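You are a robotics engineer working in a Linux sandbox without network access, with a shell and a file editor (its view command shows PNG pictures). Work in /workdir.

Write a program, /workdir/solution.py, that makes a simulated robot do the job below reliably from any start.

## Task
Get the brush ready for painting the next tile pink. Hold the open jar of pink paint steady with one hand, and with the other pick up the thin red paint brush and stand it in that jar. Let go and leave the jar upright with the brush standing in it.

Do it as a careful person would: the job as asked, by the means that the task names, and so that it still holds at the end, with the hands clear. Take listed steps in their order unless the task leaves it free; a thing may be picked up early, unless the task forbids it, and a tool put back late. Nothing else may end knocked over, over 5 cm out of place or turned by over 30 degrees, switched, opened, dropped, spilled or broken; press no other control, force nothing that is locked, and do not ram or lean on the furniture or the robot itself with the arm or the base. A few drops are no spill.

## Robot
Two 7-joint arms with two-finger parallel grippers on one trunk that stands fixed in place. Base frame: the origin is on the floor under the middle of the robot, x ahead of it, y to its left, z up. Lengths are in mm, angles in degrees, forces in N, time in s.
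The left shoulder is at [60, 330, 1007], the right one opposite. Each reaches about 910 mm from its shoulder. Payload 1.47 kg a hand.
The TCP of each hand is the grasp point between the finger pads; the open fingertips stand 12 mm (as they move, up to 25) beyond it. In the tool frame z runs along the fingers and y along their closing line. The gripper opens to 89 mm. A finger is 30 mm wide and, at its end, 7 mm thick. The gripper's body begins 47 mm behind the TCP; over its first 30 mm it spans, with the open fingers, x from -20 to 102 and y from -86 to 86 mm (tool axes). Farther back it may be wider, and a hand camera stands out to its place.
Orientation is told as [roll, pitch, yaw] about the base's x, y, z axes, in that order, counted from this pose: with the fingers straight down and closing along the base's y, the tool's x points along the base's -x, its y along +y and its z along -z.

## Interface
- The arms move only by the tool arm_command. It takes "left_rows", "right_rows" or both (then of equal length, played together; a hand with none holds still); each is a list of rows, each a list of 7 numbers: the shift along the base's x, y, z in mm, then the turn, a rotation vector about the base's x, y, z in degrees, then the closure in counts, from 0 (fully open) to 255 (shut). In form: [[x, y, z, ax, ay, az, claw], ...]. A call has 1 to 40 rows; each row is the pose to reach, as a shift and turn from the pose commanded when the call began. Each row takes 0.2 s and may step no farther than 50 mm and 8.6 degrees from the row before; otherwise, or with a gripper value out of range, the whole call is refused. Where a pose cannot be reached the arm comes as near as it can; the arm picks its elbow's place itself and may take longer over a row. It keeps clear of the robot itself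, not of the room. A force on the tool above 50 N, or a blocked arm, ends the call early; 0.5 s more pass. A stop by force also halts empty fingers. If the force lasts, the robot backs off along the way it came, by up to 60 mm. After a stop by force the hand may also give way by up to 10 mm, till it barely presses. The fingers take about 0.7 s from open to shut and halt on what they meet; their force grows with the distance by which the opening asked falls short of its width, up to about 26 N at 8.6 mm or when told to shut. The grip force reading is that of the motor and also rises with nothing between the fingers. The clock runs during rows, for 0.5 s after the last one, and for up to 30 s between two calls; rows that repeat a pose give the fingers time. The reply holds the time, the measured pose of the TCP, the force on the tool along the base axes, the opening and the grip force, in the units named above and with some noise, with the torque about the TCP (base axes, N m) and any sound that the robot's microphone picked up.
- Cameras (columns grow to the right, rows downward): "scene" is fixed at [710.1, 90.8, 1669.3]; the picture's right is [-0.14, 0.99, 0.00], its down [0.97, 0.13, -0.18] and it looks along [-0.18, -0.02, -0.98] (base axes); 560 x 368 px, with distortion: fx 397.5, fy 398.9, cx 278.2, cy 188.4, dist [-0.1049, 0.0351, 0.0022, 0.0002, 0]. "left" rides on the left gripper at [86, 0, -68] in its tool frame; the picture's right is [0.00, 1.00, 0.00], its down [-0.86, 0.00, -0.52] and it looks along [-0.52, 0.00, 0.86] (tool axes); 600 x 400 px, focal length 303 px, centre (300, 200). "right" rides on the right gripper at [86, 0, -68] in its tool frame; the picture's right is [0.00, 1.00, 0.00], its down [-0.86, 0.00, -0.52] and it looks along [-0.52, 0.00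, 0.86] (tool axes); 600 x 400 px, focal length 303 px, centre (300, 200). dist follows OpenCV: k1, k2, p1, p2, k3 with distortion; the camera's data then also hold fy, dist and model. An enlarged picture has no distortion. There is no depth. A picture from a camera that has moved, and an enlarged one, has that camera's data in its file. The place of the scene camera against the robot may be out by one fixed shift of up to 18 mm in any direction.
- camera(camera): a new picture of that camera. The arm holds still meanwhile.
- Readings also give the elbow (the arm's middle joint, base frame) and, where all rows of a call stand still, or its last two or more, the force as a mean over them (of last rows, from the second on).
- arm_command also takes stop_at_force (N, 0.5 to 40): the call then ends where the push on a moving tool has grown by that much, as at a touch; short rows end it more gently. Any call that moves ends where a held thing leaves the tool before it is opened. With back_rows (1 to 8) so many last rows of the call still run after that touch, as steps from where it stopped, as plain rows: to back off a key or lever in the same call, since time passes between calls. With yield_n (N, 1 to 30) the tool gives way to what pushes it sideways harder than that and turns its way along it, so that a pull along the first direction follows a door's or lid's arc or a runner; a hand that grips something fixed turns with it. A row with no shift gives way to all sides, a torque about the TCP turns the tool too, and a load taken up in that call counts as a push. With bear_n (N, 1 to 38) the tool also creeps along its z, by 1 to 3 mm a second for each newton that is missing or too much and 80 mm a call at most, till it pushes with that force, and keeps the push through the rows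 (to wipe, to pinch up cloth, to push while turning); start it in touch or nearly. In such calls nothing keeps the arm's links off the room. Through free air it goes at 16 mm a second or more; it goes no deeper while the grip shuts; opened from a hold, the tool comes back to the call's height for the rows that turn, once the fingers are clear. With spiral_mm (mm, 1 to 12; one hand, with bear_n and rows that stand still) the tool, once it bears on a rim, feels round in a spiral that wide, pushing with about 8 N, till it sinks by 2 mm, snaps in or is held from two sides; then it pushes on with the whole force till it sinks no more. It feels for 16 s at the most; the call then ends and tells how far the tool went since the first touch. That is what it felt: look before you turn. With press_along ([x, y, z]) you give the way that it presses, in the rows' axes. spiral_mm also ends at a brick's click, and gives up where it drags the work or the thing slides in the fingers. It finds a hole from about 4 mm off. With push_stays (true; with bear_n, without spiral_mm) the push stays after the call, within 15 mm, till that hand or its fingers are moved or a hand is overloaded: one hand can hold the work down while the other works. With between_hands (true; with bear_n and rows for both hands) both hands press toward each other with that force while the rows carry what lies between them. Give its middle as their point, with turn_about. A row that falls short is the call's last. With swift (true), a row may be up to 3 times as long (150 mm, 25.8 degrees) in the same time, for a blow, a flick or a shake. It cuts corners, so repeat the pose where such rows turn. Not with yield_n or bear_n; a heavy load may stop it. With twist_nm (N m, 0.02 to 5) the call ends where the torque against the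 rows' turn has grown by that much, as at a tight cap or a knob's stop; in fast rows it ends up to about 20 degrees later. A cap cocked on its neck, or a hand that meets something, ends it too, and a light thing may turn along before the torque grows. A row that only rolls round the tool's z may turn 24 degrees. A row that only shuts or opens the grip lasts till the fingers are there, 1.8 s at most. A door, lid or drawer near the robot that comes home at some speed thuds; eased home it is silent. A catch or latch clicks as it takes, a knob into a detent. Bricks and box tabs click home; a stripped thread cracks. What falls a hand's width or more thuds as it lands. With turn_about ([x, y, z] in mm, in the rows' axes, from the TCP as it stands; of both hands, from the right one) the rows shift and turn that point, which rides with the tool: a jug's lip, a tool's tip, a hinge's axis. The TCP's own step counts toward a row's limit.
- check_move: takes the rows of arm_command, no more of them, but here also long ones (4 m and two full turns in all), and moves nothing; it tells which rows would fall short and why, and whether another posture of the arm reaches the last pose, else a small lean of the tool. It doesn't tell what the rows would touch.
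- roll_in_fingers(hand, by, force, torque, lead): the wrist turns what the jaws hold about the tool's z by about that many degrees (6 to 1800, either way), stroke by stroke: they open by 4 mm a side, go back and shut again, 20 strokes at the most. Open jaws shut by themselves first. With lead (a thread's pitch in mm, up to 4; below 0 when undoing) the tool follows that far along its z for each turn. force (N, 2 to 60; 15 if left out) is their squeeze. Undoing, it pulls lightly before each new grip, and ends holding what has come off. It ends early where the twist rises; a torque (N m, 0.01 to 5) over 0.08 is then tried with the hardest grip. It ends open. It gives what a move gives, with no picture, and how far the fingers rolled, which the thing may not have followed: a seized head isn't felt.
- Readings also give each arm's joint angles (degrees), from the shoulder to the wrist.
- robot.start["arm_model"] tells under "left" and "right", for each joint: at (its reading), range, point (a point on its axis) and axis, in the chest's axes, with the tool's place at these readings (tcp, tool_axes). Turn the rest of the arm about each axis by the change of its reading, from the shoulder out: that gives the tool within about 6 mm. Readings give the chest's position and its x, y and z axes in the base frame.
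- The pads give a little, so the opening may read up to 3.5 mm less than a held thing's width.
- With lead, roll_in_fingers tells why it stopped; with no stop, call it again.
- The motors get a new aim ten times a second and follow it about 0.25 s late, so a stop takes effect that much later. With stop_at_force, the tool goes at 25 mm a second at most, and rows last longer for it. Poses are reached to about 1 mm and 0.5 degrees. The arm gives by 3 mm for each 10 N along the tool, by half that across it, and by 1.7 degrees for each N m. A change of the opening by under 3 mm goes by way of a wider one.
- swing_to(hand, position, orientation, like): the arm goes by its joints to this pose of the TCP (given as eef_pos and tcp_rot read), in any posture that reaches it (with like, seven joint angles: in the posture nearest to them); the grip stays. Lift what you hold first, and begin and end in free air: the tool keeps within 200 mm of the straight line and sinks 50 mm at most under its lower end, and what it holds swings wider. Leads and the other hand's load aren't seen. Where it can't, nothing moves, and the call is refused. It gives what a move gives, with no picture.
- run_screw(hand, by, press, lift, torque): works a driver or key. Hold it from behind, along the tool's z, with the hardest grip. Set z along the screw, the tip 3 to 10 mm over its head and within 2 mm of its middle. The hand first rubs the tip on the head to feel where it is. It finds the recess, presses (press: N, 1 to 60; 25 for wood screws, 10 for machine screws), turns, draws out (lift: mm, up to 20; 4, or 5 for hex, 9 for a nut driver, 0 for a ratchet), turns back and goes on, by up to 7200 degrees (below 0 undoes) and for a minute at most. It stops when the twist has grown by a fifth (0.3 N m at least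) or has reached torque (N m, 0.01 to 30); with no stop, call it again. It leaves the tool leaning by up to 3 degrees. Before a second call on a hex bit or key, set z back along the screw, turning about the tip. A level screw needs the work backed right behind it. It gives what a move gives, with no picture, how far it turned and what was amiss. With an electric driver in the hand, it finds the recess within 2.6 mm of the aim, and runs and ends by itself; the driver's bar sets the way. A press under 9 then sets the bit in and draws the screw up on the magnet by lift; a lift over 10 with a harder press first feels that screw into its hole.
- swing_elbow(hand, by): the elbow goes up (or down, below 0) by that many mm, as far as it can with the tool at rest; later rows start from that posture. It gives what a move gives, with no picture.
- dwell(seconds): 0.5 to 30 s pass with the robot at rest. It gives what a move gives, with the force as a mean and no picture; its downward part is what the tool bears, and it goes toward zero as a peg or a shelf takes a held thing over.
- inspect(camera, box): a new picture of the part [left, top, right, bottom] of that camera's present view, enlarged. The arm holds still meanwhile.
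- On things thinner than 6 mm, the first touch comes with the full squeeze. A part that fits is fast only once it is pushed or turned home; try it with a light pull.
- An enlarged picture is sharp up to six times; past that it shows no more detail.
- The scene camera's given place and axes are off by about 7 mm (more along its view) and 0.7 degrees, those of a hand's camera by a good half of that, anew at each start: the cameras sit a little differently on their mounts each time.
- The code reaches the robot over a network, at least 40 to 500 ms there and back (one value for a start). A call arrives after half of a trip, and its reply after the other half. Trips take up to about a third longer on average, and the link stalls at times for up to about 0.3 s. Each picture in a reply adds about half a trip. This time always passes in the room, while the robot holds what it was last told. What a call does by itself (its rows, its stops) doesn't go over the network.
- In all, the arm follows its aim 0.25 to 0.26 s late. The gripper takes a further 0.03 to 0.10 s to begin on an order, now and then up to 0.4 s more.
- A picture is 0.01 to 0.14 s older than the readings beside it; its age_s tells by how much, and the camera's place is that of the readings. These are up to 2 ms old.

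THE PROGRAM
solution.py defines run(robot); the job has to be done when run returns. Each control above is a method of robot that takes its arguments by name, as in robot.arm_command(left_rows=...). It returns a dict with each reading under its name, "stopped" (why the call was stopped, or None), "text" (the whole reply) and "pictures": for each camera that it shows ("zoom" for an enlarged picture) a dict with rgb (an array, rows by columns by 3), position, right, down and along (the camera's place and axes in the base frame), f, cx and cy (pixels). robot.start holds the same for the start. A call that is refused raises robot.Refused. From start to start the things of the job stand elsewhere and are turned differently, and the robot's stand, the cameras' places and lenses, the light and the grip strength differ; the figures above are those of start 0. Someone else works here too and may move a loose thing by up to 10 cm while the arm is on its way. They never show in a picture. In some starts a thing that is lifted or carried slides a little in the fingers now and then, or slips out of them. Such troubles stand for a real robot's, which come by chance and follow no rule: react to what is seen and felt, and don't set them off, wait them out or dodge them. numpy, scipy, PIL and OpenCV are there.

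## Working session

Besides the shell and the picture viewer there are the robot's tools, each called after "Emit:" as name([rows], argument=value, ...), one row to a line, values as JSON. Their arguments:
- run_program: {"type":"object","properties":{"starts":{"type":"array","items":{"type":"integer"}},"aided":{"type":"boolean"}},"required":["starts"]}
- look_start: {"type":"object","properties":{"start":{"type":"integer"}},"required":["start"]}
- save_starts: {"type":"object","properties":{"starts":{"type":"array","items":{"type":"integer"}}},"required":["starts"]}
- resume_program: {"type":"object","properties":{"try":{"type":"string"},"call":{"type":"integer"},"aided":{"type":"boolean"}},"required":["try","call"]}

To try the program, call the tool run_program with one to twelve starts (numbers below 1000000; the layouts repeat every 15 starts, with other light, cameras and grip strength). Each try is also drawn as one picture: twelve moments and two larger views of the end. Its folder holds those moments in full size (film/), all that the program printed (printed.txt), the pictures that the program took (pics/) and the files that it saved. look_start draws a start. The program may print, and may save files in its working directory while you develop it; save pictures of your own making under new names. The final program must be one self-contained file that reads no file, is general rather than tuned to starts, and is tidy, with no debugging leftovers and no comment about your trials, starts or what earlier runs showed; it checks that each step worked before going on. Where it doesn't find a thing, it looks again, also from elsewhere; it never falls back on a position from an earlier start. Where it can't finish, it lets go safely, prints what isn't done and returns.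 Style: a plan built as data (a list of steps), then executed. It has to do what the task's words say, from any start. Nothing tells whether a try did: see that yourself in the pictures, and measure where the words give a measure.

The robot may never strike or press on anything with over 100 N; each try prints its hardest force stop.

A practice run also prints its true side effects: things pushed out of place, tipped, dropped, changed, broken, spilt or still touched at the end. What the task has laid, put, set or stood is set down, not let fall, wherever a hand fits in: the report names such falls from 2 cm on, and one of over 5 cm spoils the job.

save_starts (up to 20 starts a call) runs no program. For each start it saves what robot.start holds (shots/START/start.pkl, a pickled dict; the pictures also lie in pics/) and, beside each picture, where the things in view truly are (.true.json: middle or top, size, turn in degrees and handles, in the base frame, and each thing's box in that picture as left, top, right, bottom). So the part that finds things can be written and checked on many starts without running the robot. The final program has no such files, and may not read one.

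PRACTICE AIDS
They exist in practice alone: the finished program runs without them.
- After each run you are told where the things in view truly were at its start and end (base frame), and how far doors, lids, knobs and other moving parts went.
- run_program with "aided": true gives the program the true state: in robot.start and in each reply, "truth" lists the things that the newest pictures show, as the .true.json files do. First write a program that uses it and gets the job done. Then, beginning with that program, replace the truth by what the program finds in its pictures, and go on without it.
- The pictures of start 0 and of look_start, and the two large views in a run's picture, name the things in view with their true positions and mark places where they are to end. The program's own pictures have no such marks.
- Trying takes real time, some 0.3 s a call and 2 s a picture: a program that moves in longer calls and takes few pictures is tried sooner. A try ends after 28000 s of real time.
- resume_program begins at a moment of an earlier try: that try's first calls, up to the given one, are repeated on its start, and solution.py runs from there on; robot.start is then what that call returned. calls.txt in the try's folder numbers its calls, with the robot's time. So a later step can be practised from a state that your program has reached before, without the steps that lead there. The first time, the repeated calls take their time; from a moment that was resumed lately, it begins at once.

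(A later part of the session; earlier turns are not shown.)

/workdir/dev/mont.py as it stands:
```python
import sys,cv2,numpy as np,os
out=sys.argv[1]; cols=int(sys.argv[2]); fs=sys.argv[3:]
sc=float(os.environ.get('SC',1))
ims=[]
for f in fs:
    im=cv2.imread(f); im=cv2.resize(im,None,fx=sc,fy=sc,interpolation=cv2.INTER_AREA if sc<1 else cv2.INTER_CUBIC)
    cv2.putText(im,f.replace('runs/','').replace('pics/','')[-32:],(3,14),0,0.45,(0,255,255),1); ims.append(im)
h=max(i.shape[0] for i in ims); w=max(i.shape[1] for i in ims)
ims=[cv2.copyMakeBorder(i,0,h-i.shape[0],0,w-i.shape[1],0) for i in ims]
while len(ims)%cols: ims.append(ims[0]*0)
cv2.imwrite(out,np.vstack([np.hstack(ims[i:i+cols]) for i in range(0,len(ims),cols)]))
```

Emit:
run_program(starts=[43512,841108,472739,777799,942350,259826,652971,65977,900624,169185,126297,380489])

```text
start 43512: the program ran to its end; ended at 107 s after 71 calls; force stops 0; side effects: none; picture: runs/022_start43512/film.png
truly, at the start (base frame, mm): paint jar middle [731.0, 9.0, 757.0], turned 43.0 degrees; fine paint brush middle [510.0, -161.0, 723.0], turned -43.0 degrees; sanding disc middle [504.0, -271.0, 720.0], turned -135.0 degrees; folding palette middle [556.0, -208.0, 728.0], turned -135.0 degrees; flat paint brush middle [575.0, -308.0, 737.0], turned -70.0 degrees; spray bottle button middle [594.0, -435.0, 861.0], slid to -0.0 (shut 0.0, open 4.0); spray head middle [594.0, -435.0, 788.0], turned -115.0 degrees; palette lid middle [630.0, -281.0, 725.0], turned to 180.0 degrees (shut 0.0, open 180.0); round paint brush middle [682.0, -259.0, 736.0], turned 97.0 degrees; spray bottle middle [594.0, -435.0, 780.0], turned -115.0 degrees; marker middle [616.0, -379.0, 729.0], turned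 -48.0 degrees; marker cap middle [671.0, -331.0, 730.0], turned -48.0 degrees; bear dish middle [688.0, -63.0, 736.0], turned -139.0 degrees; cutting mat middle [711.0, -194.0, 721.0], turned -135.0 degrees; piglet tile middle [723.0, -169.0, 730.0], turned -143.0 degrees; paint tube middle [654.0, -398.0, 729.0], turned -98.0 degrees
truly, at the end (base frame, mm): paint jar middle [730.0, 9.0, 757.0], turned 43.0 degrees; fine paint brush middle [709.0, -12.0, 815.0], turned 129.0 degrees; paint pot cap middle [768.0, -17.0, 763.0], turned 19.0 degrees; paint pot cap middle [791.0, 9.0, 763.0], turned 10.0 degrees; paint pot middle [768.0, -17.0, 746.0], turned 19.0 degrees; paint pot middle [791.0, 9.0, 746.0], turned 10.0 degrees; bear dish middle [688.0, -63.0, 736.0], turned -139.0 degrees; paint pot cap middle [816.0, -13.0, 763.0], turned 1.0 degrees; folding palette middle [556.0, -208.0, 728.0], turned -135.0 degrees; paint pot middle [816.0, -13.0, 746.0], turned 1.0 degrees; panda tile middle [768.0, -73.0, 730.0], turned -137.0 degrees; piglet tile middle [723.0, -169.0, 730.0], turned -143.0 degrees; paint pot cap middle [840.0, -34.0, 763.0], turned -8.0 degrees; bubble wrap middle [862.0, 145.0, 724.0], its own corners [[885.0, 194.0, 739.0], [822.0, 118.0, 735.0], [840.0, 95.0, 738.0], [903.0, 171.0, 735.0]], 90% lying open; cutting mat middle [711.0, -194.0, 721.0], turned -135.0 degrees; paint pot middle [840.0, -35.0, 746.0], turned -8.0 degrees
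truly, parts that move: spray bottle button slides from 0 (shut) to 4 (open) mm: -0 at the start, -0 to -0 on the way, -0 at the end; palette lid turns from 0 (shut) to 180 (open) degrees: 180 at the start, 180 to 180 on the way, 180 at the end
Done: the brush stands in the upright jar and both hands are clear.

start 841108: the program ran to its end; ended at 117 s after 71 calls; force stops 0; side effects: none; picture: runs/022_start841108/film.png
truly, at the start (base frame, mm): paint jar middle [750.0, 88.0, 756.0], turned 84.0 degrees; fine paint brush middle [545.0, -126.0, 723.0], turned -43.0 degrees; sanding disc middle [540.0, -235.0, 720.0], turned -135.0 degrees; folding palette middle [592.0, -172.0, 728.0], turned -135.0 degrees; spray bottle button middle [629.0, -399.0, 861.0], slid to -0.0 (shut 0.0, open 4.0)
truly, at the end (base frame, mm): paint jar middle [750.0, 88.0, 756.0], turned 84.0 degrees; fine paint brush middle [730.0, 66.0, 815.0], turned 130.0 degrees; bear dish middle [724.0, -27.0, 736.0], turned -139.0 degrees; paint pot cap middle [803.0, 18.0, 763.0], turned 19.0 degrees; paint pot cap middle [826.0, 44.0, 763.0], turned 10.0 degrees; paint pot middle [803.0, 18.0, 746.0], turned 19.0 degrees; paint pot middle [826.0, 44.0, 746.0], turned 10.0 degrees; folding palette middle [592.0, -172.0, 728.0], turned -135.0 degrees; paint pot cap middle [851.0, 23.0, 763.0], turned 1.0 degrees; piglet tile middle [759.0, -133.0, 730.0], turned -143.0 degrees; panda tile middle [804.0, -38.0, 730.0], turned -137.0 degrees; bubble wrap middle [897.0, 180.0, 724.0], its own corners [[921.0, 230.0, 739.0], [857.0, 154.0, 735.0], [876.0, 131.0, 738.0], [939.0, 206.0, 735.0]], 90% lying open; cutting mat middle [746.0, -159.0, 721.0], turned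 -135.0 degrees; round paint brush middle [717.0, -224.0, 736.0], turned 97.0 degrees; paint pot cap middle [876.0, 1.0, 763.0], turned -8.0 degrees; sanding disc middle [540.0, -235.0, 720.0], turned -135.0 degrees
truly, parts that move: spray bottle button slides from 0 (shut) to 4 (open) mm: -0 at the start, -0 to -0 on the way, -0 at the end; palette lid turns from 0 (shut) to 180 (open) degrees: 180 at the start, 180 to 180 on the way, 180 at the end
Done: the brush stands in the upright jar and both hands are clear.

start 472739: the program ran to its end; ended at 106 s after 70 calls; force stops 0; side effects: none; picture: runs/022_start472739/film.png
truly, at the start (base frame, mm): paint jar middle [764.0, 172.0, 756.0], turned -103.0 degrees; fine paint brush middle [545.0, -55.0, 723.0], turned -43.0 degrees; sanding disc middle [540.0, -165.0, 720.0], turned -135.0 degrees; folding palette middle [592.0, -101.0, 728.0], turned -135.0 degrees; spray bottle button middle [629.0, -329.0, 861.0], slid to -0.0 (shut 0.0, open 4.0); flat paint brush middle [610.0, -202.0, 737.0], turned -70.0 degrees; spray head middle [629.0, -329.0, 788.0], turned -115.0 degrees; palette lid middle [665.0, -175.0, 725.0], turned to 180.0 degrees (shut 0.0, open 180.0); spray bottle middle [629.0, -329.0, 780.0], turned -115.0 degrees; marker middle [652.0, -273.0, 729.0], turned -48.0 degrees; round paint brush middle [717.0, -153.0, 736.0], turned 97.0 degrees; marker cap middle [706.0, -225.0, 730.0], turned -48.0 degrees; cutting mat middle [746.0, -88.0, 721.0], turned -135.0 degrees; paint tube middle [690.0, -292.0, 729.0], turned -98.0 degrees; bear dish middle [724.0, 43.0, 736.0], turned -139.0 degrees; piglet tile middle [759.0, -63.0, 730.0], turned -143.0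 degrees
truly, at the end (base frame, mm): paint jar middle [764.0, 173.0, 756.0], turned -103.0 degrees; fine paint brush middle [750.0, 149.0, 815.0], turned 127.0 degrees; bear dish middle [724.0, 43.0, 736.0], turned -139.0 degrees; paint pot cap middle [803.0, 89.0, 763.0], turned 19.0 degrees; paint pot cap middle [826.0, 115.0, 763.0], turned 10.0 degrees; paint pot middle [803.0, 89.0, 746.0], turned 19.0 degrees; paint pot middle [826.0, 115.0, 746.0], turned 10.0 degrees; folding palette middle [592.0, -101.0, 728.0], turned -135.0 degrees; piglet tile middle [759.0, -63.0, 730.0], turned -143.0 degrees; panda tile middle [804.0, 33.0, 730.0], turned -137.0 degrees; paint pot cap middle [851.0, 93.0, 763.0], turned 1.0 degrees; cutting mat middle [746.0, -88.0, 721.0], turned -135.0 degrees; bubble wrap middle [897.0, 251.0, 724.0], its own corners [[921.0, 300.0, 739.0], [857.0, 224.0, 735.0], [876.0, 201.0, 738.0], [939.0, 277.0, 735.0]], 90% lying open; round paint brush middle [717.0, -153.0, 736.0], turned 97.0 degrees; paint pot cap middle [876.0, 72.0, 763.0], turned -8.0 degrees; cow tile middle [854.0, -8.0, 730.0], turned -147.0 degrees
truly, parts that move: spray bottle button slides from 0 (shut) to 4 (open) mm: -0 at the start, -0 to -0 on the way, -0 at the end; palette lid turns from 0 (shut) to 180 (open) degrees: 180 at the start, 180 to 180 on the way, 180 at the end
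Done: the brush stands in the upright jar and both hands are clear.

start 777799: the program ran to its end; ended at 109 s after 71 calls; force stops 0; side effects: none; picture: runs/022_start777799/film.png
truly, at the start (base frame, mm): paint jar middle [796.0, 125.0, 756.0], turned -40.0 degrees; fine paint brush middle [545.0, -126.0, 723.0], turned -43.0 degrees; sanding disc middle [540.0, -235.0, 720.0], turned -135.0 degrees; folding palette middle [592.0, -172.0, 728.0], turned -135.0 degrees; spray bottle button middle [629.0, -399.0, 861.0], slid to -0.0 (shut 0.0, open 4.0)
truly, at the end (base frame, mm): paint jar middle [799.0, 127.0, 756.0], turned -38.0 degrees; fine paint brush middle [787.0, 103.0, 815.0], turned 127.0 degrees; bear dish middle [724.0, -27.0, 736.0], turned -140.0 degrees; paint pot cap middle [803.0, 18.0, 763.0], turned 19.0 degrees; paint pot cap middle [826.0, 44.0, 763.0], turned 10.0 degrees; paint pot middle [803.0, 18.0, 746.0], turned 19.0 degrees; paint pot middle [826.0, 44.0, 746.0], turned 10.0 degrees; bubble wrap middle [897.0, 180.0, 724.0], its own corners [[921.0, 230.0, 739.0], [857.0, 154.0, 735.0], [876.0, 131.0, 738.0], [939.0, 206.0, 735.0]], 90% lying open; panda tile middle [804.0, -38.0, 730.0], turned -137.0 degrees; paint pot cap middle [851.0, 23.0, 763.0], turned 1.0 degrees; piglet tile middle [759.0, -134.0, 730.0], turned -143.0 degrees; paint pot cap middle [876.0, 1.0, 763.0], turned -8.0 degrees; folding palette middle [592.0, -172.0, 728.0], turned -135.0 degrees; cutting mat middle [747.0, -159.0, 721.0], turned -135.0 degrees; paint pot middle [876.0, 1.0, 746.0], turned -8.0 degrees; cow tile middle [854.0, -79.0, 730.0], turned -147.0 degrees
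truly, parts that move: spray bottle button slides from 0 (shut) to 4 (open) mm: -0 at the start, -0 to -0 on the way, -0 at the end; palette lid turns from 0 (shut) to 180 (open) degrees: 180 at the start, 180 to 180 on the way, 180 at the end
Done: the brush stands in the upright jar and both hands are clear.

start 942350: the program ran to its end; ended at 120 s after 71 calls; force stops 0; side effects: none; picture: runs/022_start942350/film.png
truly, at the start (base frame, mm): paint jar middle [738.0, 78.0, 754.0], turned 169.0 degrees; fine paint brush middle [510.0, -161.0, 723.0], turned -43.0 degrees; spray bottle button middle [594.0, -435.0, 861.0], slid to -0.0 (shut 0.0, open 4.0); spray head middle [594.0, -435.0, 788.0], turned -115.0 degrees; sanding disc middle [504.0, -271.0, 720.0], turned -135.0 degrees; flat paint brush middle [575.0, -308.0, 737.0], turned -70.0 degrees; folding palette middle [556.0, -208.0, 728.0], turned -135.0 degrees; spray bottle middle [594.0, -435.0, 780.0], turned -115.0 degrees; palette lid middle [630.0, -281.0, 725.0], turned to 180.0 degrees (shut 0.0, open 180.0); marker middle [616.0, -379.0, 729.0], turned -48.0 degrees; round paint brush middle [682.0, -259.0, 736.0], turned 97.0 degrees; marker cap middle [671.0, -331.0, 730.0], turned -48.0 degrees; paint tube middle [654.0, -398.0, 729.0], turned -98.0 degrees; paint tube middle [627.0, -451.0, 727.0], turned 117.0 degrees; bear dish middle [688.0, -63.0, 736.0], turned -139.0 degrees; cutting mat middle [711.0, -194.0, 721.0], turned -135.0 degrees
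truly, at the end (base frame, mm): paint jar middle [737.0, 78.0, 754.0], turned 169.0 degrees; fine paint brush middle [721.0, 54.0, 813.0], turned 133.0 degrees; bear dish middle [688.0, -63.0, 736.0], turned -139.0 degrees; paint pot cap middle [791.0, 9.0, 763.0], turned 10.0 degrees; paint pot cap middle [768.0, -17.0, 763.0], turned 19.0 degrees; paint pot middle [791.0, 9.0, 746.0], turned 10.0 degrees; paint pot middle [768.0, -17.0, 746.0], turned 19.0 degrees; bubble wrap middle [862.0, 145.0, 724.0], its own corners [[885.0, 194.0, 739.0], [822.0, 118.0, 735.0], [840.0, 95.0, 738.0], [903.0, 171.0, 735.0]], 90% lying open; paint pot cap middle [816.0, -13.0, 763.0], turned 1.0 degrees; panda tile middle [768.0, -73.0, 730.0], turned -137.0 degrees; folding palette middle [556.0, -208.0, 728.0], turned -135.0 degrees; piglet tile middle [723.0, -169.0, 730.0], turned -143.0 degrees; cutting mat middle [711.0, -194.0, 721.0], turned -135.0 degrees; paint pot cap middle [840.0, -34.0, 763.0], turned -8.0 degrees; paint pot middle [840.0, -35.0, 746.0], turned -8.0 degrees; cow tile middle [819.0, -114.0, 730.0], turned -147.0 degrees
truly, parts that move: spray bottle button slides from 0 (shut) to 4 (open) mm: -0 at the start, -0 to -0 on the way, -0 at the end; palette lid turns from 0 (shut) to 180 (open) degrees: 180 at the start, 180 to 180 on the way, 180 at the end
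Done: the brush stands in the upright jar and both hands are clear.

start 259826: the program ran to its end; ended at 112 s after 71 calls; force stops 0; side effects: none; picture: runs/022_start259826/film.png
truly, at the start (base frame, mm): paint jar middle [789.0, 50.0, 756.0], turned -85.0 degrees; fine paint brush middle [545.0, -196.0, 723.0], turned -43.0 degrees; spray bottle button middle [629.0, -470.0, 861.0], slid to -0.0 (shut 0.0, open 4.0); spray head middle [629.0, -470.0, 788.0], turned -115.0 degrees; flat paint brush middle [610.0, -344.0, 737.0], turned -70.0 degrees; spray bottle middle [629.0, -470.0, 780.0], turned -115.0 degrees; sanding disc middle [540.0, -306.0, 720.0], turned -135.0 degrees; folding palette middle [592.0, -243.0, 728.0], turned -135.0 degrees; palette lid middle [665.0, -316.0, 725.0], turned to 180.0 degrees (shut 0.0, open 180.0); marker middle [652.0, -414.0, 729.0], turned -48.0 degrees; round paint brush middle [717.0, -294.0, 736.0], turned 97.0 degrees; marker cap middle [706.0, -366.0, 730.0], turned -48.0 degrees; varnish can button middle [771.0, -551.0, 913.0], slid to -0.0 (shut 0.0, open 4.0); paint tube middle [690.0, -433.0, 729.0], turned -98.0 degrees; small tube cap middle [721.0, -437.0, 731.0], turned -98.0 degrees; paint tube middle [662.0, -487.0, 727.0], turned 117.0 degrees
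truly, at the end (base frame, mm): paint jar middle [790.0, 50.0, 756.0], turned -85.0 degrees; fine paint brush middle [771.0, 29.0, 815.0], turned 120.0 degrees; bear dish middle [724.0, -98.0, 736.0], turned -140.0 degrees; paint pot cap middle [826.0, -26.0, 763.0], turned 10.0 degrees; paint pot cap middle [803.0, -53.0, 763.0], turned 19.0 degrees; paint pot middle [826.0, -27.0, 746.0], turned 10.0 degrees; bubble wrap middle [897.0, 109.0, 724.0], its own corners [[921.0, 159.0, 739.0], [857.0, 83.0, 735.0], [876.0, 60.0, 738.0], [939.0, 135.0, 735.0]], 90% lying open; paint pot middle [803.0, -53.0, 746.0], turned 19.0 degrees; paint pot cap middle [851.0, -48.0, 763.0], turned 1.0 degrees; panda tile middle [804.0, -108.0, 730.0], turned -137.0 degrees; piglet tile middle [759.0, -204.0, 730.0], turned -143.0 degrees; folding palette middle [592.0, -243.0, 728.0], turned -135.0 degrees; paint pot cap middle [876.0, -70.0, 763.0], turned -8.0 degrees; cutting mat middle [746.0, -229.0, 721.0], turned -135.0 degrees; paint pot middle [876.0, -70.0, 746.0], turned -8.0 degrees; cow tile middle [854.0, -150.0, 730.0], turned -147.0 degrees
truly, parts that move: spray bottle button slides from 0 (shut) to 4 (open) mm: -0 at the start, -0 to -0 on the way, -0 at the end; palette lid turns from 0 (shut) to 180 (open) degrees: 180 at the start, 180 to 180 on the way, 180 at the end; varnish can button slides from 0 (shut) to 4 (open) mm: -0 at the start, -0 to -0 on the way, -0 at the end
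Done: the brush stands in the upright jar and both hands are clear.

start 652971: the program ran to its end; ended at 105 s after 71 calls; force stops 0; side effects: none; picture: runs/022_start652971/film.png
truly, at the start (base frame, mm): paint jar middle [841.0, 157.0, 756.0], turned 127.0 degrees; fine paint brush middle [581.0, -90.0, 723.0], turned -43.0 degrees; sanding disc middle [575.0, -200.0, 720.0], turned -135.0 degrees; folding palette middle [627.0, -137.0, 728.0], turned -135.0 degrees; flat paint brush middle [646.0, -238.0, 737.0], turned -70.0 degrees; spray bottle button middle [665.0, -364.0, 861.0], slid to -0.0 (shut 0.0, open 4.0); spray head middle [665.0, -364.0, 788.0], turned -115.0 degrees; palette lid middle [700.0, -210.0, 725.0], turned to 180.0 degrees (shut 0.0, open 180.0); spray bottle middle [665.0, -364.0, 780.0], turned -115.0 degrees; marker middle [687.0, -308.0, 729.0], turned -48.0 degrees; round paint brush middle [752.0, -188.0, 736.0], turned 97.0 degrees; marker cap middle [741.0, -260.0, 730.0], turned -48.0 degrees; paint tube middle [725.0, -327.0, 729.0], turned -98.0 degrees; cutting mat middle [782.0, -123.0, 721.0], turned -135.0 degrees; small tube cap middle [673.0, -393.0, 728.0], turned 117.0 degrees; bear dish middle [759.0, 8.0, 736.0], turned -139.0 degrees
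truly, at the end (base frame, mm): paint jar middle [843.0, 159.0, 756.0], turned 127.0 degrees; fine paint brush middle [828.0, 137.0, 816.0], turned 128.0 degrees; bear dish middle [759.0, 8.0, 736.0], turned -139.0 degrees; paint pot cap middle [838.0, 53.0, 763.0], turned 19.0 degrees; paint pot cap middle [862.0, 80.0, 763.0], turned 10.0 degrees; paint pot middle [838.0, 53.0, 746.0], turned 19.0 degrees; paint pot middle [862.0, 80.0, 746.0], turned 10.0 degrees; bubble wrap middle [933.0, 215.0, 724.0], its own corners [[956.0, 265.0, 739.0], [893.0, 189.0, 735.0], [911.0, 166.0, 738.0], [974.0, 241.0, 735.0]], 90% lying open; panda tile middle [839.0, -2.0, 730.0], turned -137.0 degrees; paint pot cap middle [886.0, 58.0, 763.0], turned 1.0 degrees; piglet tile middle [794.0, -98.0, 730.0], turned -143.0 degrees; paint pot cap middle [911.0, 36.0, 763.0], turned -8.0 degrees; paint pot middle [911.0, 36.0, 746.0], turned -8.0 degrees; cutting mat middle [782.0, -123.0, 721.0], turned -135.0 degrees; folding palette middle [627.0, -137.0, 728.0], turned -135.0 degrees; cow tile middle [890.0, -43.0, 730.0], turned -147.0 degrees
truly, parts that move: spray bottle button slides from 0 (shut) to 4 (open) mm: -0 at the start, -0 to -0 on the way, -0 at the end; palette lid turns from 0 (shut) to 180 (open) degrees: 180 at the start, 180 to 180 on the way, 180 at the end
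Done: the brush stands in the upright jar and both hands are clear.

start 65977: the program ran to its end; ended at 105 s after 71 calls; force stops 0; side effects: none; picture: runs/022_start65977/film.png
truly, at the start (base frame, mm): paint jar middle [833.0, 173.0, 754.0], turned 32.0 degrees; fine paint brush middle [581.0, -90.0, 723.0], turned -43.0 degrees; sanding disc middle [575.0, -200.0, 720.0], turned -135.0 degrees; folding palette middle [627.0, -137.0, 728.0], turned -135.0 degrees; flat paint brush middle [646.0, -238.0, 737.0], turned -70.0 degrees; spray bottle button middle [665.0, -364.0, 861.0], slid to -0.0 (shut 0.0, open 4.0); spray head middle [665.0, -364.0, 788.0], turned -115.0 degrees; palette lid middle [700.0, -210.0, 725.0], turned to 180.0 degrees (shut 0.0, open 180.0); spray bottle middle [665.0, -364.0, 780.0], turned -115.0 degrees; marker middle [687.0, -308.0, 729.0], turned -48.0 degrees; round paint brush middle [752.0, -188.0, 736.0], turned 97.0 degrees; marker cap middle [741.0, -260.0, 730.0], turned -48.0 degrees; bear dish middle [759.0, 8.0, 736.0], turned -139.0 degrees; cutting mat middle [782.0, -123.0, 721.0], turned -135.0 degrees
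truly, at the end (base frame, mm): paint jar middle [833.0, 174.0, 754.0], turned 33.0 degrees; fine paint brush middle [817.0, 149.0, 814.0], turned 127.0 degrees; bear dish middle [759.0, 8.0, 736.0], turned -139.0 degrees; paint pot cap middle [838.0, 53.0, 763.0], turned 19.0 degrees; paint pot middle [838.0, 53.0, 746.0], turned 19.0 degrees; paint pot cap middle [862.0, 80.0, 763.0], turned 10.0 degrees; paint pot middle [862.0, 80.0, 746.0], turned 10.0 degrees; bubble wrap middle [933.0, 215.0, 724.0], its own corners [[956.0, 265.0, 739.0], [893.0, 189.0, 735.0], [911.0, 166.0, 738.0], [974.0, 241.0, 735.0]], 90% lying open; paint pot cap middle [886.0, 58.0, 763.0], turned 1.0 degrees; panda tile middle [839.0, -2.0, 730.0], turned -137.0 degrees; paint pot cap middle [911.0, 36.0, 763.0], turned -8.0 degrees; piglet tile middle [794.0, -98.0, 730.0], turned -143.0 degrees; paint pot middle [911.0, 36.0, 746.0], turned -8.0 degrees; cutting mat middle [782.0, -123.0, 721.0], turned -135.0 degrees; folding palette middle [627.0, -137.0, 728.0], turned -135.0 degrees; paint pot cap middle [936.0, 15.0, 763.0], turned -17.0 degrees
truly, parts that move: spray bottle button slides from 0 (shut) to 4 (open) mm: -0 at the start, -0 to -0 on the way, -0 at the end; palette lid turns from 0 (shut) to 180 (open) degrees: 180 at the start, 180 to 180 on the way, 180 at the end
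Done: the brush stands in the upright jar and both hands are clear.

start 900624: the program ran to its end; ended at 103 s after 71 calls; force stops 0; side effects: none; picture: runs/022_start900624/film.png
truly, at the start (base frame, mm): paint jar middle [794.0, 130.0, 754.0], turned 11.0 degrees; fine paint brush middle [545.0, -126.0, 723.0], turned -43.0 degrees; sanding disc middle [540.0, -235.0, 720.0], turned -135.0 degrees; spray bottle button middle [629.0, -400.0, 861.0], slid to -0.0 (shut 0.0, open 4.0); folding palette middle [592.0, -172.0, 728.0], turned -135.0 degrees; spray head middle [629.0, -400.0, 788.0], turned -115.0 degrees; flat paint brush middle [610.0, -273.0, 737.0], turned -70.0 degrees
truly, at the end (base frame, mm): paint jar middle [794.0, 130.0, 754.0], turned 11.0 degrees; fine paint brush middle [777.0, 107.0, 813.0], turned 135.0 degrees; bear dish middle [724.0, -28.0, 736.0], turned -139.0 degrees; paint pot cap middle [803.0, 18.0, 763.0], turned 19.0 degrees; paint pot cap middle [826.0, 44.0, 763.0], turned 10.0 degrees; paint pot middle [803.0, 18.0, 746.0], turned 19.0 degrees; paint pot middle [826.0, 44.0, 746.0], turned 10.0 degrees; bubble wrap middle [897.0, 180.0, 724.0], its own corners [[921.0, 229.0, 739.0], [857.0, 153.0, 735.0], [876.0, 131.0, 738.0], [939.0, 206.0, 735.0]], 90% lying open; panda tile middle [804.0, -38.0, 730.0], turned -137.0 degrees; paint pot cap middle [851.0, 22.0, 763.0], turned 1.0 degrees; piglet tile middle [759.0, -134.0, 730.0], turned -143.0 degrees; paint pot cap middle [876.0, 1.0, 763.0], turned -8.0 degrees; folding palette middle [592.0, -172.0, 728.0], turned -135.0 degrees; cutting mat middle [746.0, -159.0, 721.0], turned -135.0 degrees; paint pot middle [876.0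, 1.0, 746.0], turned -8.0 degrees; cow tile middle [854.0, -79.0, 730.0], turned -147.0 degrees
truly, parts that move: spray bottle button slides from 0 (shut) to 4 (open) mm: -0 at the start, -0 to -0 on the way, -0 at the end; palette lid turns from 0 (shut) to 180 (open) degrees: 180 at the start, 180 to 180 on the way, 180 at the end
Done: the brush stands in the upright jar and both hands are clear.

start 169185: the program ran to its end; ended at 120 s after 71 calls; force stops 0; side effects: none; picture: runs/022_start169185/film.png
truly, at the start (base frame, mm): paint jar middle [783.0, 194.0, 754.0], turned 128.0 degrees; fine paint brush middle [545.0, -55.0, 723.0], turned -43.0 degrees; sanding disc middle [540.0, -165.0, 720.0], turned -135.0 degrees; folding palette middle [592.0, -101.0, 728.0], turned -135.0 degrees; spray bottle button middle [629.0, -329.0, 861.0], slid to -0.0 (shut 0.0, open 4.0); flat paint brush middle [610.0, -202.0, 737.0], turned -70.0 degrees; spray head middle [629.0, -329.0, 788.0], turned -115.0 degrees; palette lid middle [665.0, -175.0, 725.0], turned to 180.0 degrees (shut 0.0, open 180.0); spray bottle middle [629.0, -329.0, 780.0], turned -115.0 degrees; round paint brush middle [717.0, -153.0, 736.0], turned 97.0 degrees; marker middle [652.0, -273.0, 729.0], turned -48.0 degrees; marker cap middle [706.0, -225.0, 730.0], turned -48.0 degrees; bear dish middle [724.0, 43.0, 736.0], turned -139.0 degrees; cutting mat middle [746.0, -88.0, 721.0], turned -135.0 degrees; piglet tile middle [759.0, -63.0, 730.0], turned -143.0 degrees; paint tube middle [690.0, -292.0, 729.0], turned -98.0 degrees
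truly, at the end (base frame, mm): paint jar middle [783.0, 195.0, 754.0], turned 128.0 degrees; fine paint brush middle [767.0, 169.0, 813.0], turned 136.0 degrees; bear dish middle [724.0, 43.0, 736.0], turned -139.0 degrees; paint pot cap middle [803.0, 89.0, 763.0], turned 19.0 degrees; paint pot cap middle [826.0, 115.0, 763.0], turned 10.0 degrees; paint pot middle [803.0, 89.0, 746.0], turned 19.0 degrees; paint pot middle [826.0, 115.0, 746.0], turned 10.0 degrees; panda tile middle [804.0, 33.0, 730.0], turned -137.0 degrees; paint pot cap middle [851.0, 93.0, 763.0], turned 1.0 degrees; bubble wrap middle [897.0, 251.0, 724.0], its own corners [[921.0, 300.0, 739.0], [857.0, 224.0, 735.0], [876.0, 201.0, 738.0], [939.0, 277.0, 735.0]], 90% lying open; piglet tile middle [759.0, -63.0, 730.0], turned -143.0 degrees; folding palette middle [592.0, -101.0, 728.0], turned -135.0 degrees; paint pot cap middle [876.0, 72.0, 763.0], turned -8.0 degrees; cutting mat middle [746.0, -88.0, 721.0], turned -135.0 degrees; paint pot middle [876.0, 72.0, 746.0], turned -8.0 degrees; cow tile middle [854.0, -8.0, 730.0], turned -147.0 degrees
truly, parts that move: spray bottle button slides from 0 (shut) to 4 (open) mm: -0 at the start, -0 to -0 on the way, -0 at the end; palette lid turns from 0 (shut) to 180 (open) degrees: 180 at the start, 180 to 180 on the way, 180 at the end
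Done: the brush stands in the upright jar and both hands are clear.

start 126297: the program ran to its end; ended at 108 s after 71 calls; force stops 0; side effects: none; picture: runs/022_start126297/film.png
truly, at the start (base frame, mm): paint jar middle [731.0, 9.0, 757.0], turned 43.0 degrees; fine paint brush middle [510.0, -161.0, 723.0], turned -43.0 degrees; spray bottle button middle [594.0, -435.0, 861.0], slid to -0.0 (shut 0.0, open 4.0); sanding disc middle [504.0, -271.0, 720.0], turned -135.0 degrees; spray head middle [594.0, -435.0, 788.0], turned -115.0 degrees; folding palette middle [556.0, -208.0, 728.0], turned -135.0 degrees; flat paint brush middle [575.0, -308.0, 737.0], turned -70.0 degrees; spray bottle middle [594.0, -435.0, 780.0], turned -115.0 degrees; palette lid middle [630.0, -281.0, 725.0], turned to 180.0 degrees (shut 0.0, open 180.0); marker middle [616.0, -379.0, 729.0], turned -48.0 degrees; round paint brush middle [682.0, -259.0, 736.0], turned 97.0 degrees; marker cap middle [671.0, -331.0, 730.0], turned -48.0 degrees
truly, at the end (base frame, mm): paint jar middle [731.0, 9.0, 757.0], turned 44.0 degrees; fine paint brush middle [710.0, -12.0, 815.0], turned 128.0 degrees; paint pot cap middle [768.0, -17.0, 763.0], turned 19.0 degrees; paint pot cap middle [791.0, 9.0, 763.0], turned 10.0 degrees; paint pot middle [768.0, -17.0, 746.0], turned 19.0 degrees; paint pot middle [791.0, 9.0, 746.0], turned 10.0 degrees; bear dish middle [688.0, -63.0, 736.0], turned -139.0 degrees; paint pot cap middle [816.0, -13.0, 763.0], turned 1.0 degrees; folding palette middle [556.0, -208.0, 728.0], turned -135.0 degrees; paint pot middle [816.0, -13.0, 746.0], turned 1.0 degrees; panda tile middle [768.0, -73.0, 730.0],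 turned -137.0 degrees; piglet tile middle [723.0, -169.0, 730.0], turned -143.0 degrees; bubble wrap middle [862.0, 145.0, 724.0], its own corners [[885.0, 194.0, 739.0], [822.0, 118.0, 735.0], [840.0, 95.0, 738.0], [903.0, 171.0, 735.0]], 90% lying open; paint pot cap middle [840.0, -34.0, 763.0], turned -8.0 degrees; cutting mat middle [711.0, -194.0, 721.0], turned -135.0 degrees; paint pot middle [840.0, -35.0, 746.0], turned -8.0 degrees
truly, parts that move: spray bottle button slides from 0 (shut) to 4 (open) mm: -0 at the start, -0 to -0 on the way, -0 at the end; palette lid turns from 0 (shut) to 180 (open) degrees: 180 at the start, 180 to 180 on the way, 180 at the end
Done: the brush stands in the upright jar and both hands are clear.

start 380489: the program ran to its end; ended at 129 s after 71 calls; force stops 0; side effects: none; picture: runs/022_start380489/film.png
truly, at the start (base frame, mm): paint jar middle [764.0, 172.0, 756.0], turned -103.0 degrees; fine paint brush middle [545.0, -55.0, 723.0], turned -43.0 degrees; sanding disc middle [540.0, -165.0, 720.0], turned -135.0 degrees; spray bottle button middle [629.0, -329.0, 861.0], slid to -0.0 (shut 0.0, open 4.0); folding palette middle [592.0, -101.0, 728.0], turned -135.0 degrees; spray head middle [629.0, -329.0, 788.0], turned -115.0 degrees; flat paint brush middle [610.0, -202.0, 737.0], turned -70.0 degrees
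truly, at the end (base frame, mm): paint jar middle [765.0, 174.0, 756.0], turned -104.0 degrees; fine paint brush middle [752.0, 149.0, 815.0], turned 128.0 degrees; bear dish middle [724.0, 43.0, 736.0], turned -140.0 degrees; paint pot cap middle [826.0, 115.0, 763.0], turned 10.0 degrees; paint pot cap middle [803.0, 89.0, 763.0], turned 19.0 degrees; paint pot middle [826.0, 115.0, 746.0], turned 10.0 degrees; paint pot middle [803.0, 89.0, 746.0], turned 19.0 degrees; folding palette middle [592.0, -101.0, 728.0], turned -135.0 degrees; piglet tile middle [759.0, -63.0, 730.0], turned -143.0 degrees; panda tile middle [804.0, 33.0, 730.0], turned -137.0 degrees; paint pot cap middle [851.0, 93.0, 763.0], turned 1.0 degrees; cutting mat middle [746.0, -88.0, 721.0], turned -135.0 degrees; bubble wrap middle [897.0, 251.0, 724.0], its own corners [[921.0, 300.0, 739.0], [857.0, 224.0, 735.0], [876.0, 201.0, 738.0], [939.0, 277.0, 735.0]], 90% lying open; paint pot cap middle [876.0, 72.0, 763.0], turned -8.0 degrees; round paint brush middle [718.0, -153.0, 736.0], turned 97.0 degrees; cow tile middle [854.0, -8.0, 730.0], turned -147.0 degrees
truly, parts that move: spray bottle button slides from 0 (shut) to 4 (open) mm: -0 at the start, -0 to -0 on the way, -0 at the end; palette lid turns from 0 (shut) to 180 (open) degrees: 180 at the start, 180 to 180 on the way, 180 at the end
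Done: the brush stands in the upright jar and both hands are clear.
```

```bash
cd /workdir && cmp solution.py runs/022_start380489/solution.py && echo same; F=""; for r in runs/020_* runs/021_* runs/022_*; do F="$F $(ls $r/pics/*_left.png | tail -1)"; done; SC=0.5 python3 dev/mont.py v/a.png 6 $F; grep -n "open(\|truth\|imwrite\|pickle" solution.py
```

```text
same
```

View /workdir/v/a.png

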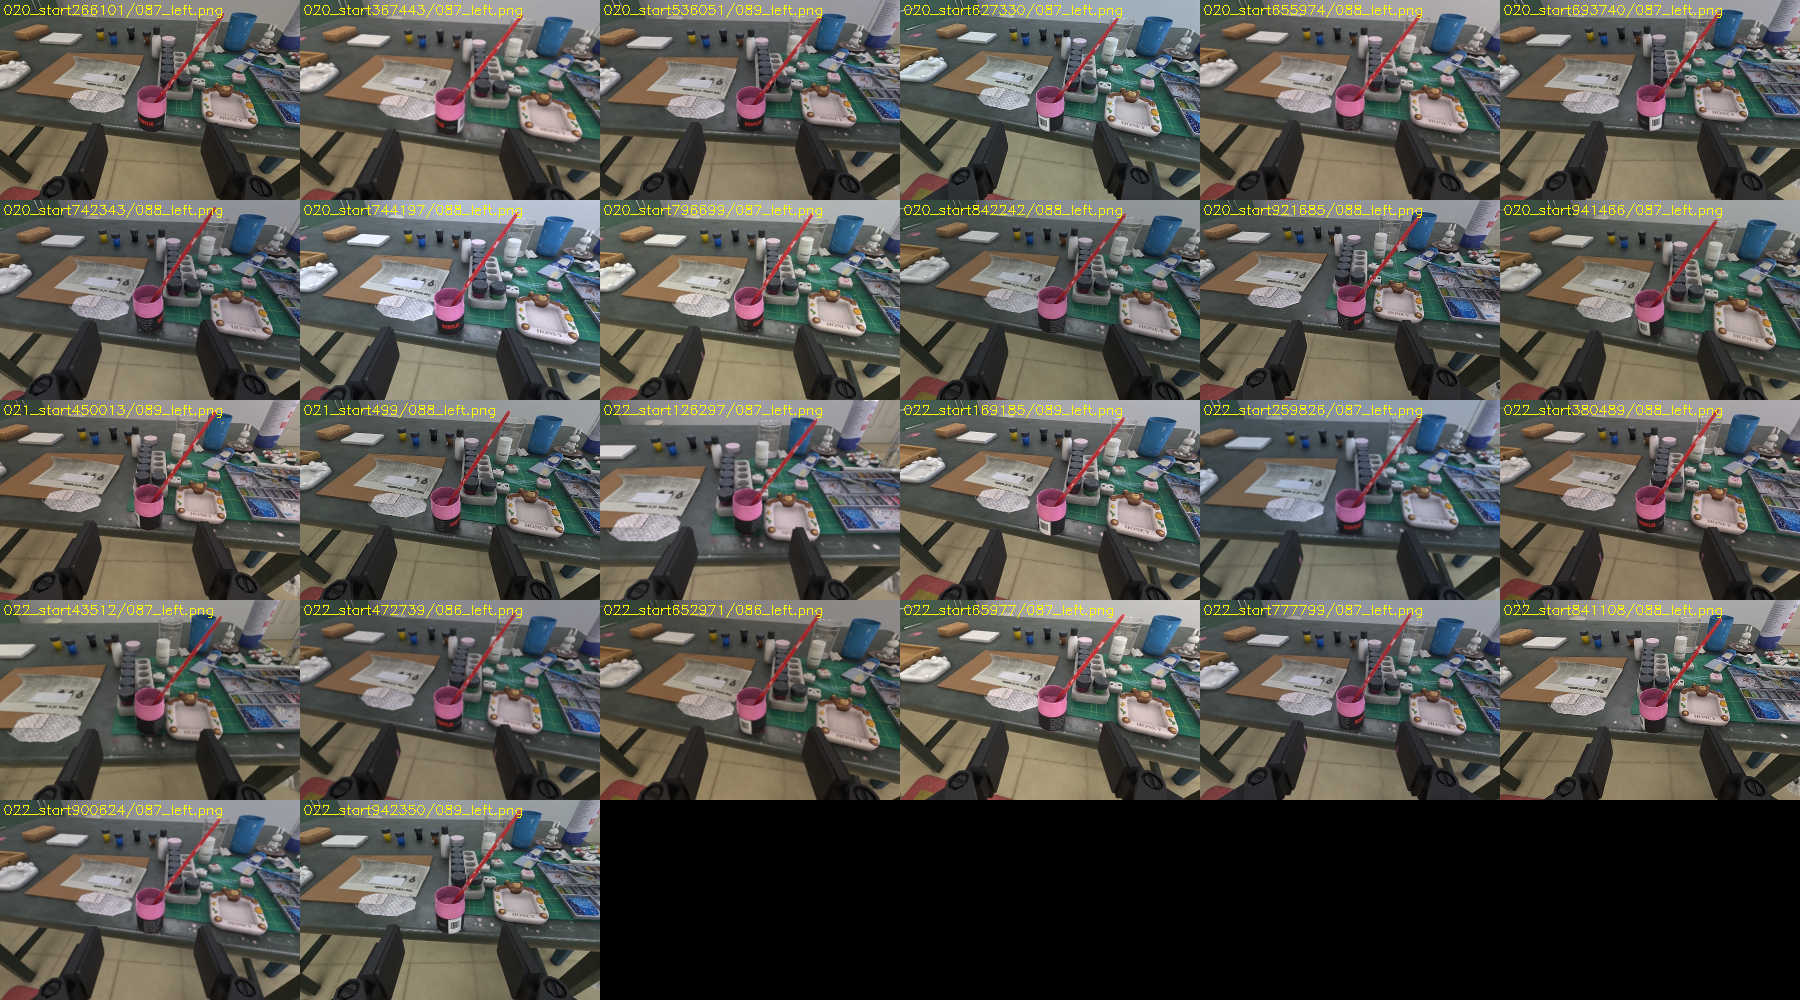

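View /workdir/runs/022_start126297/film.png

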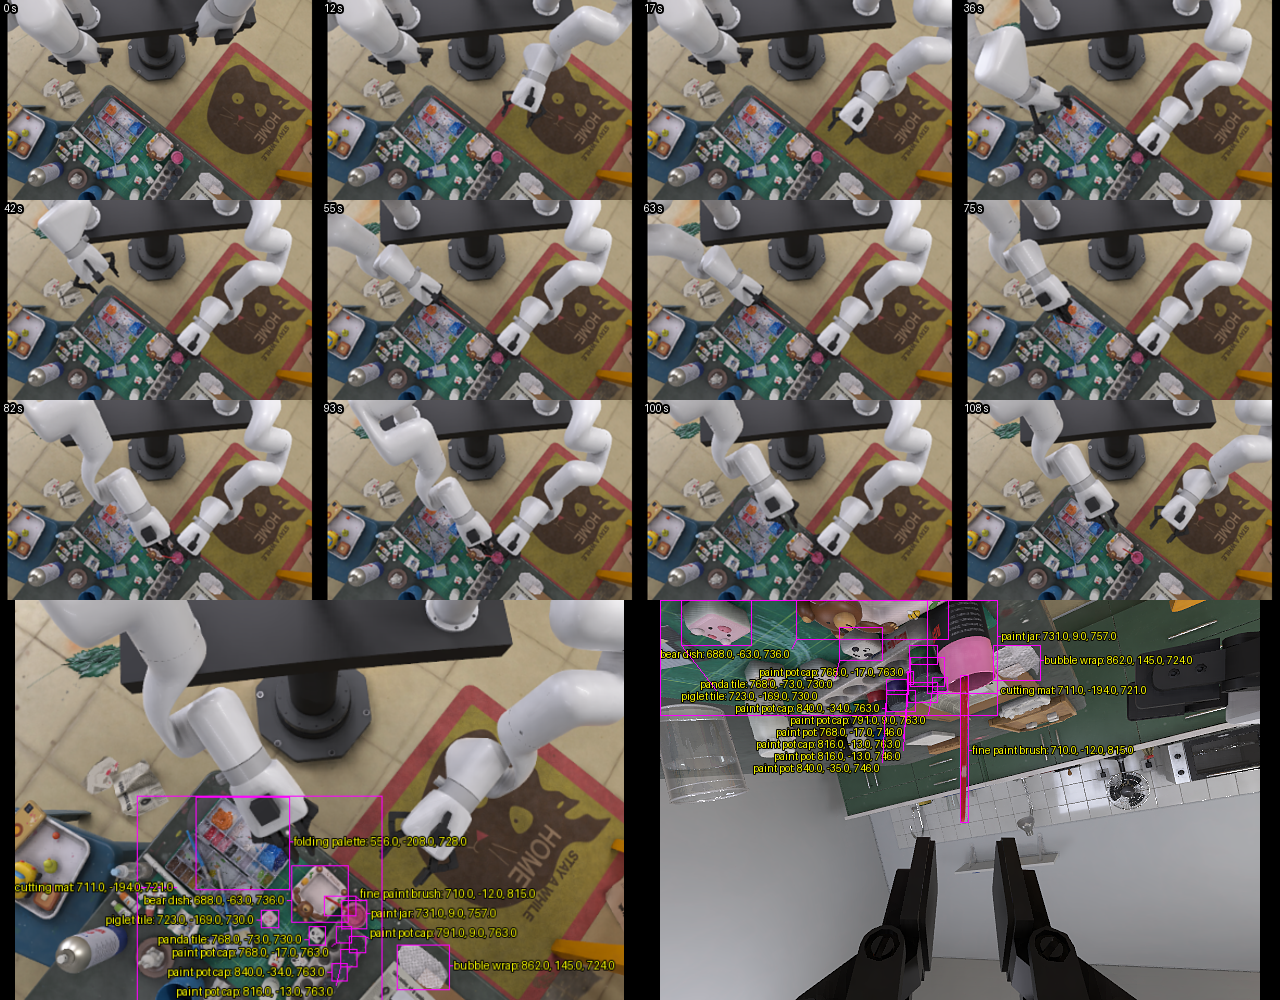

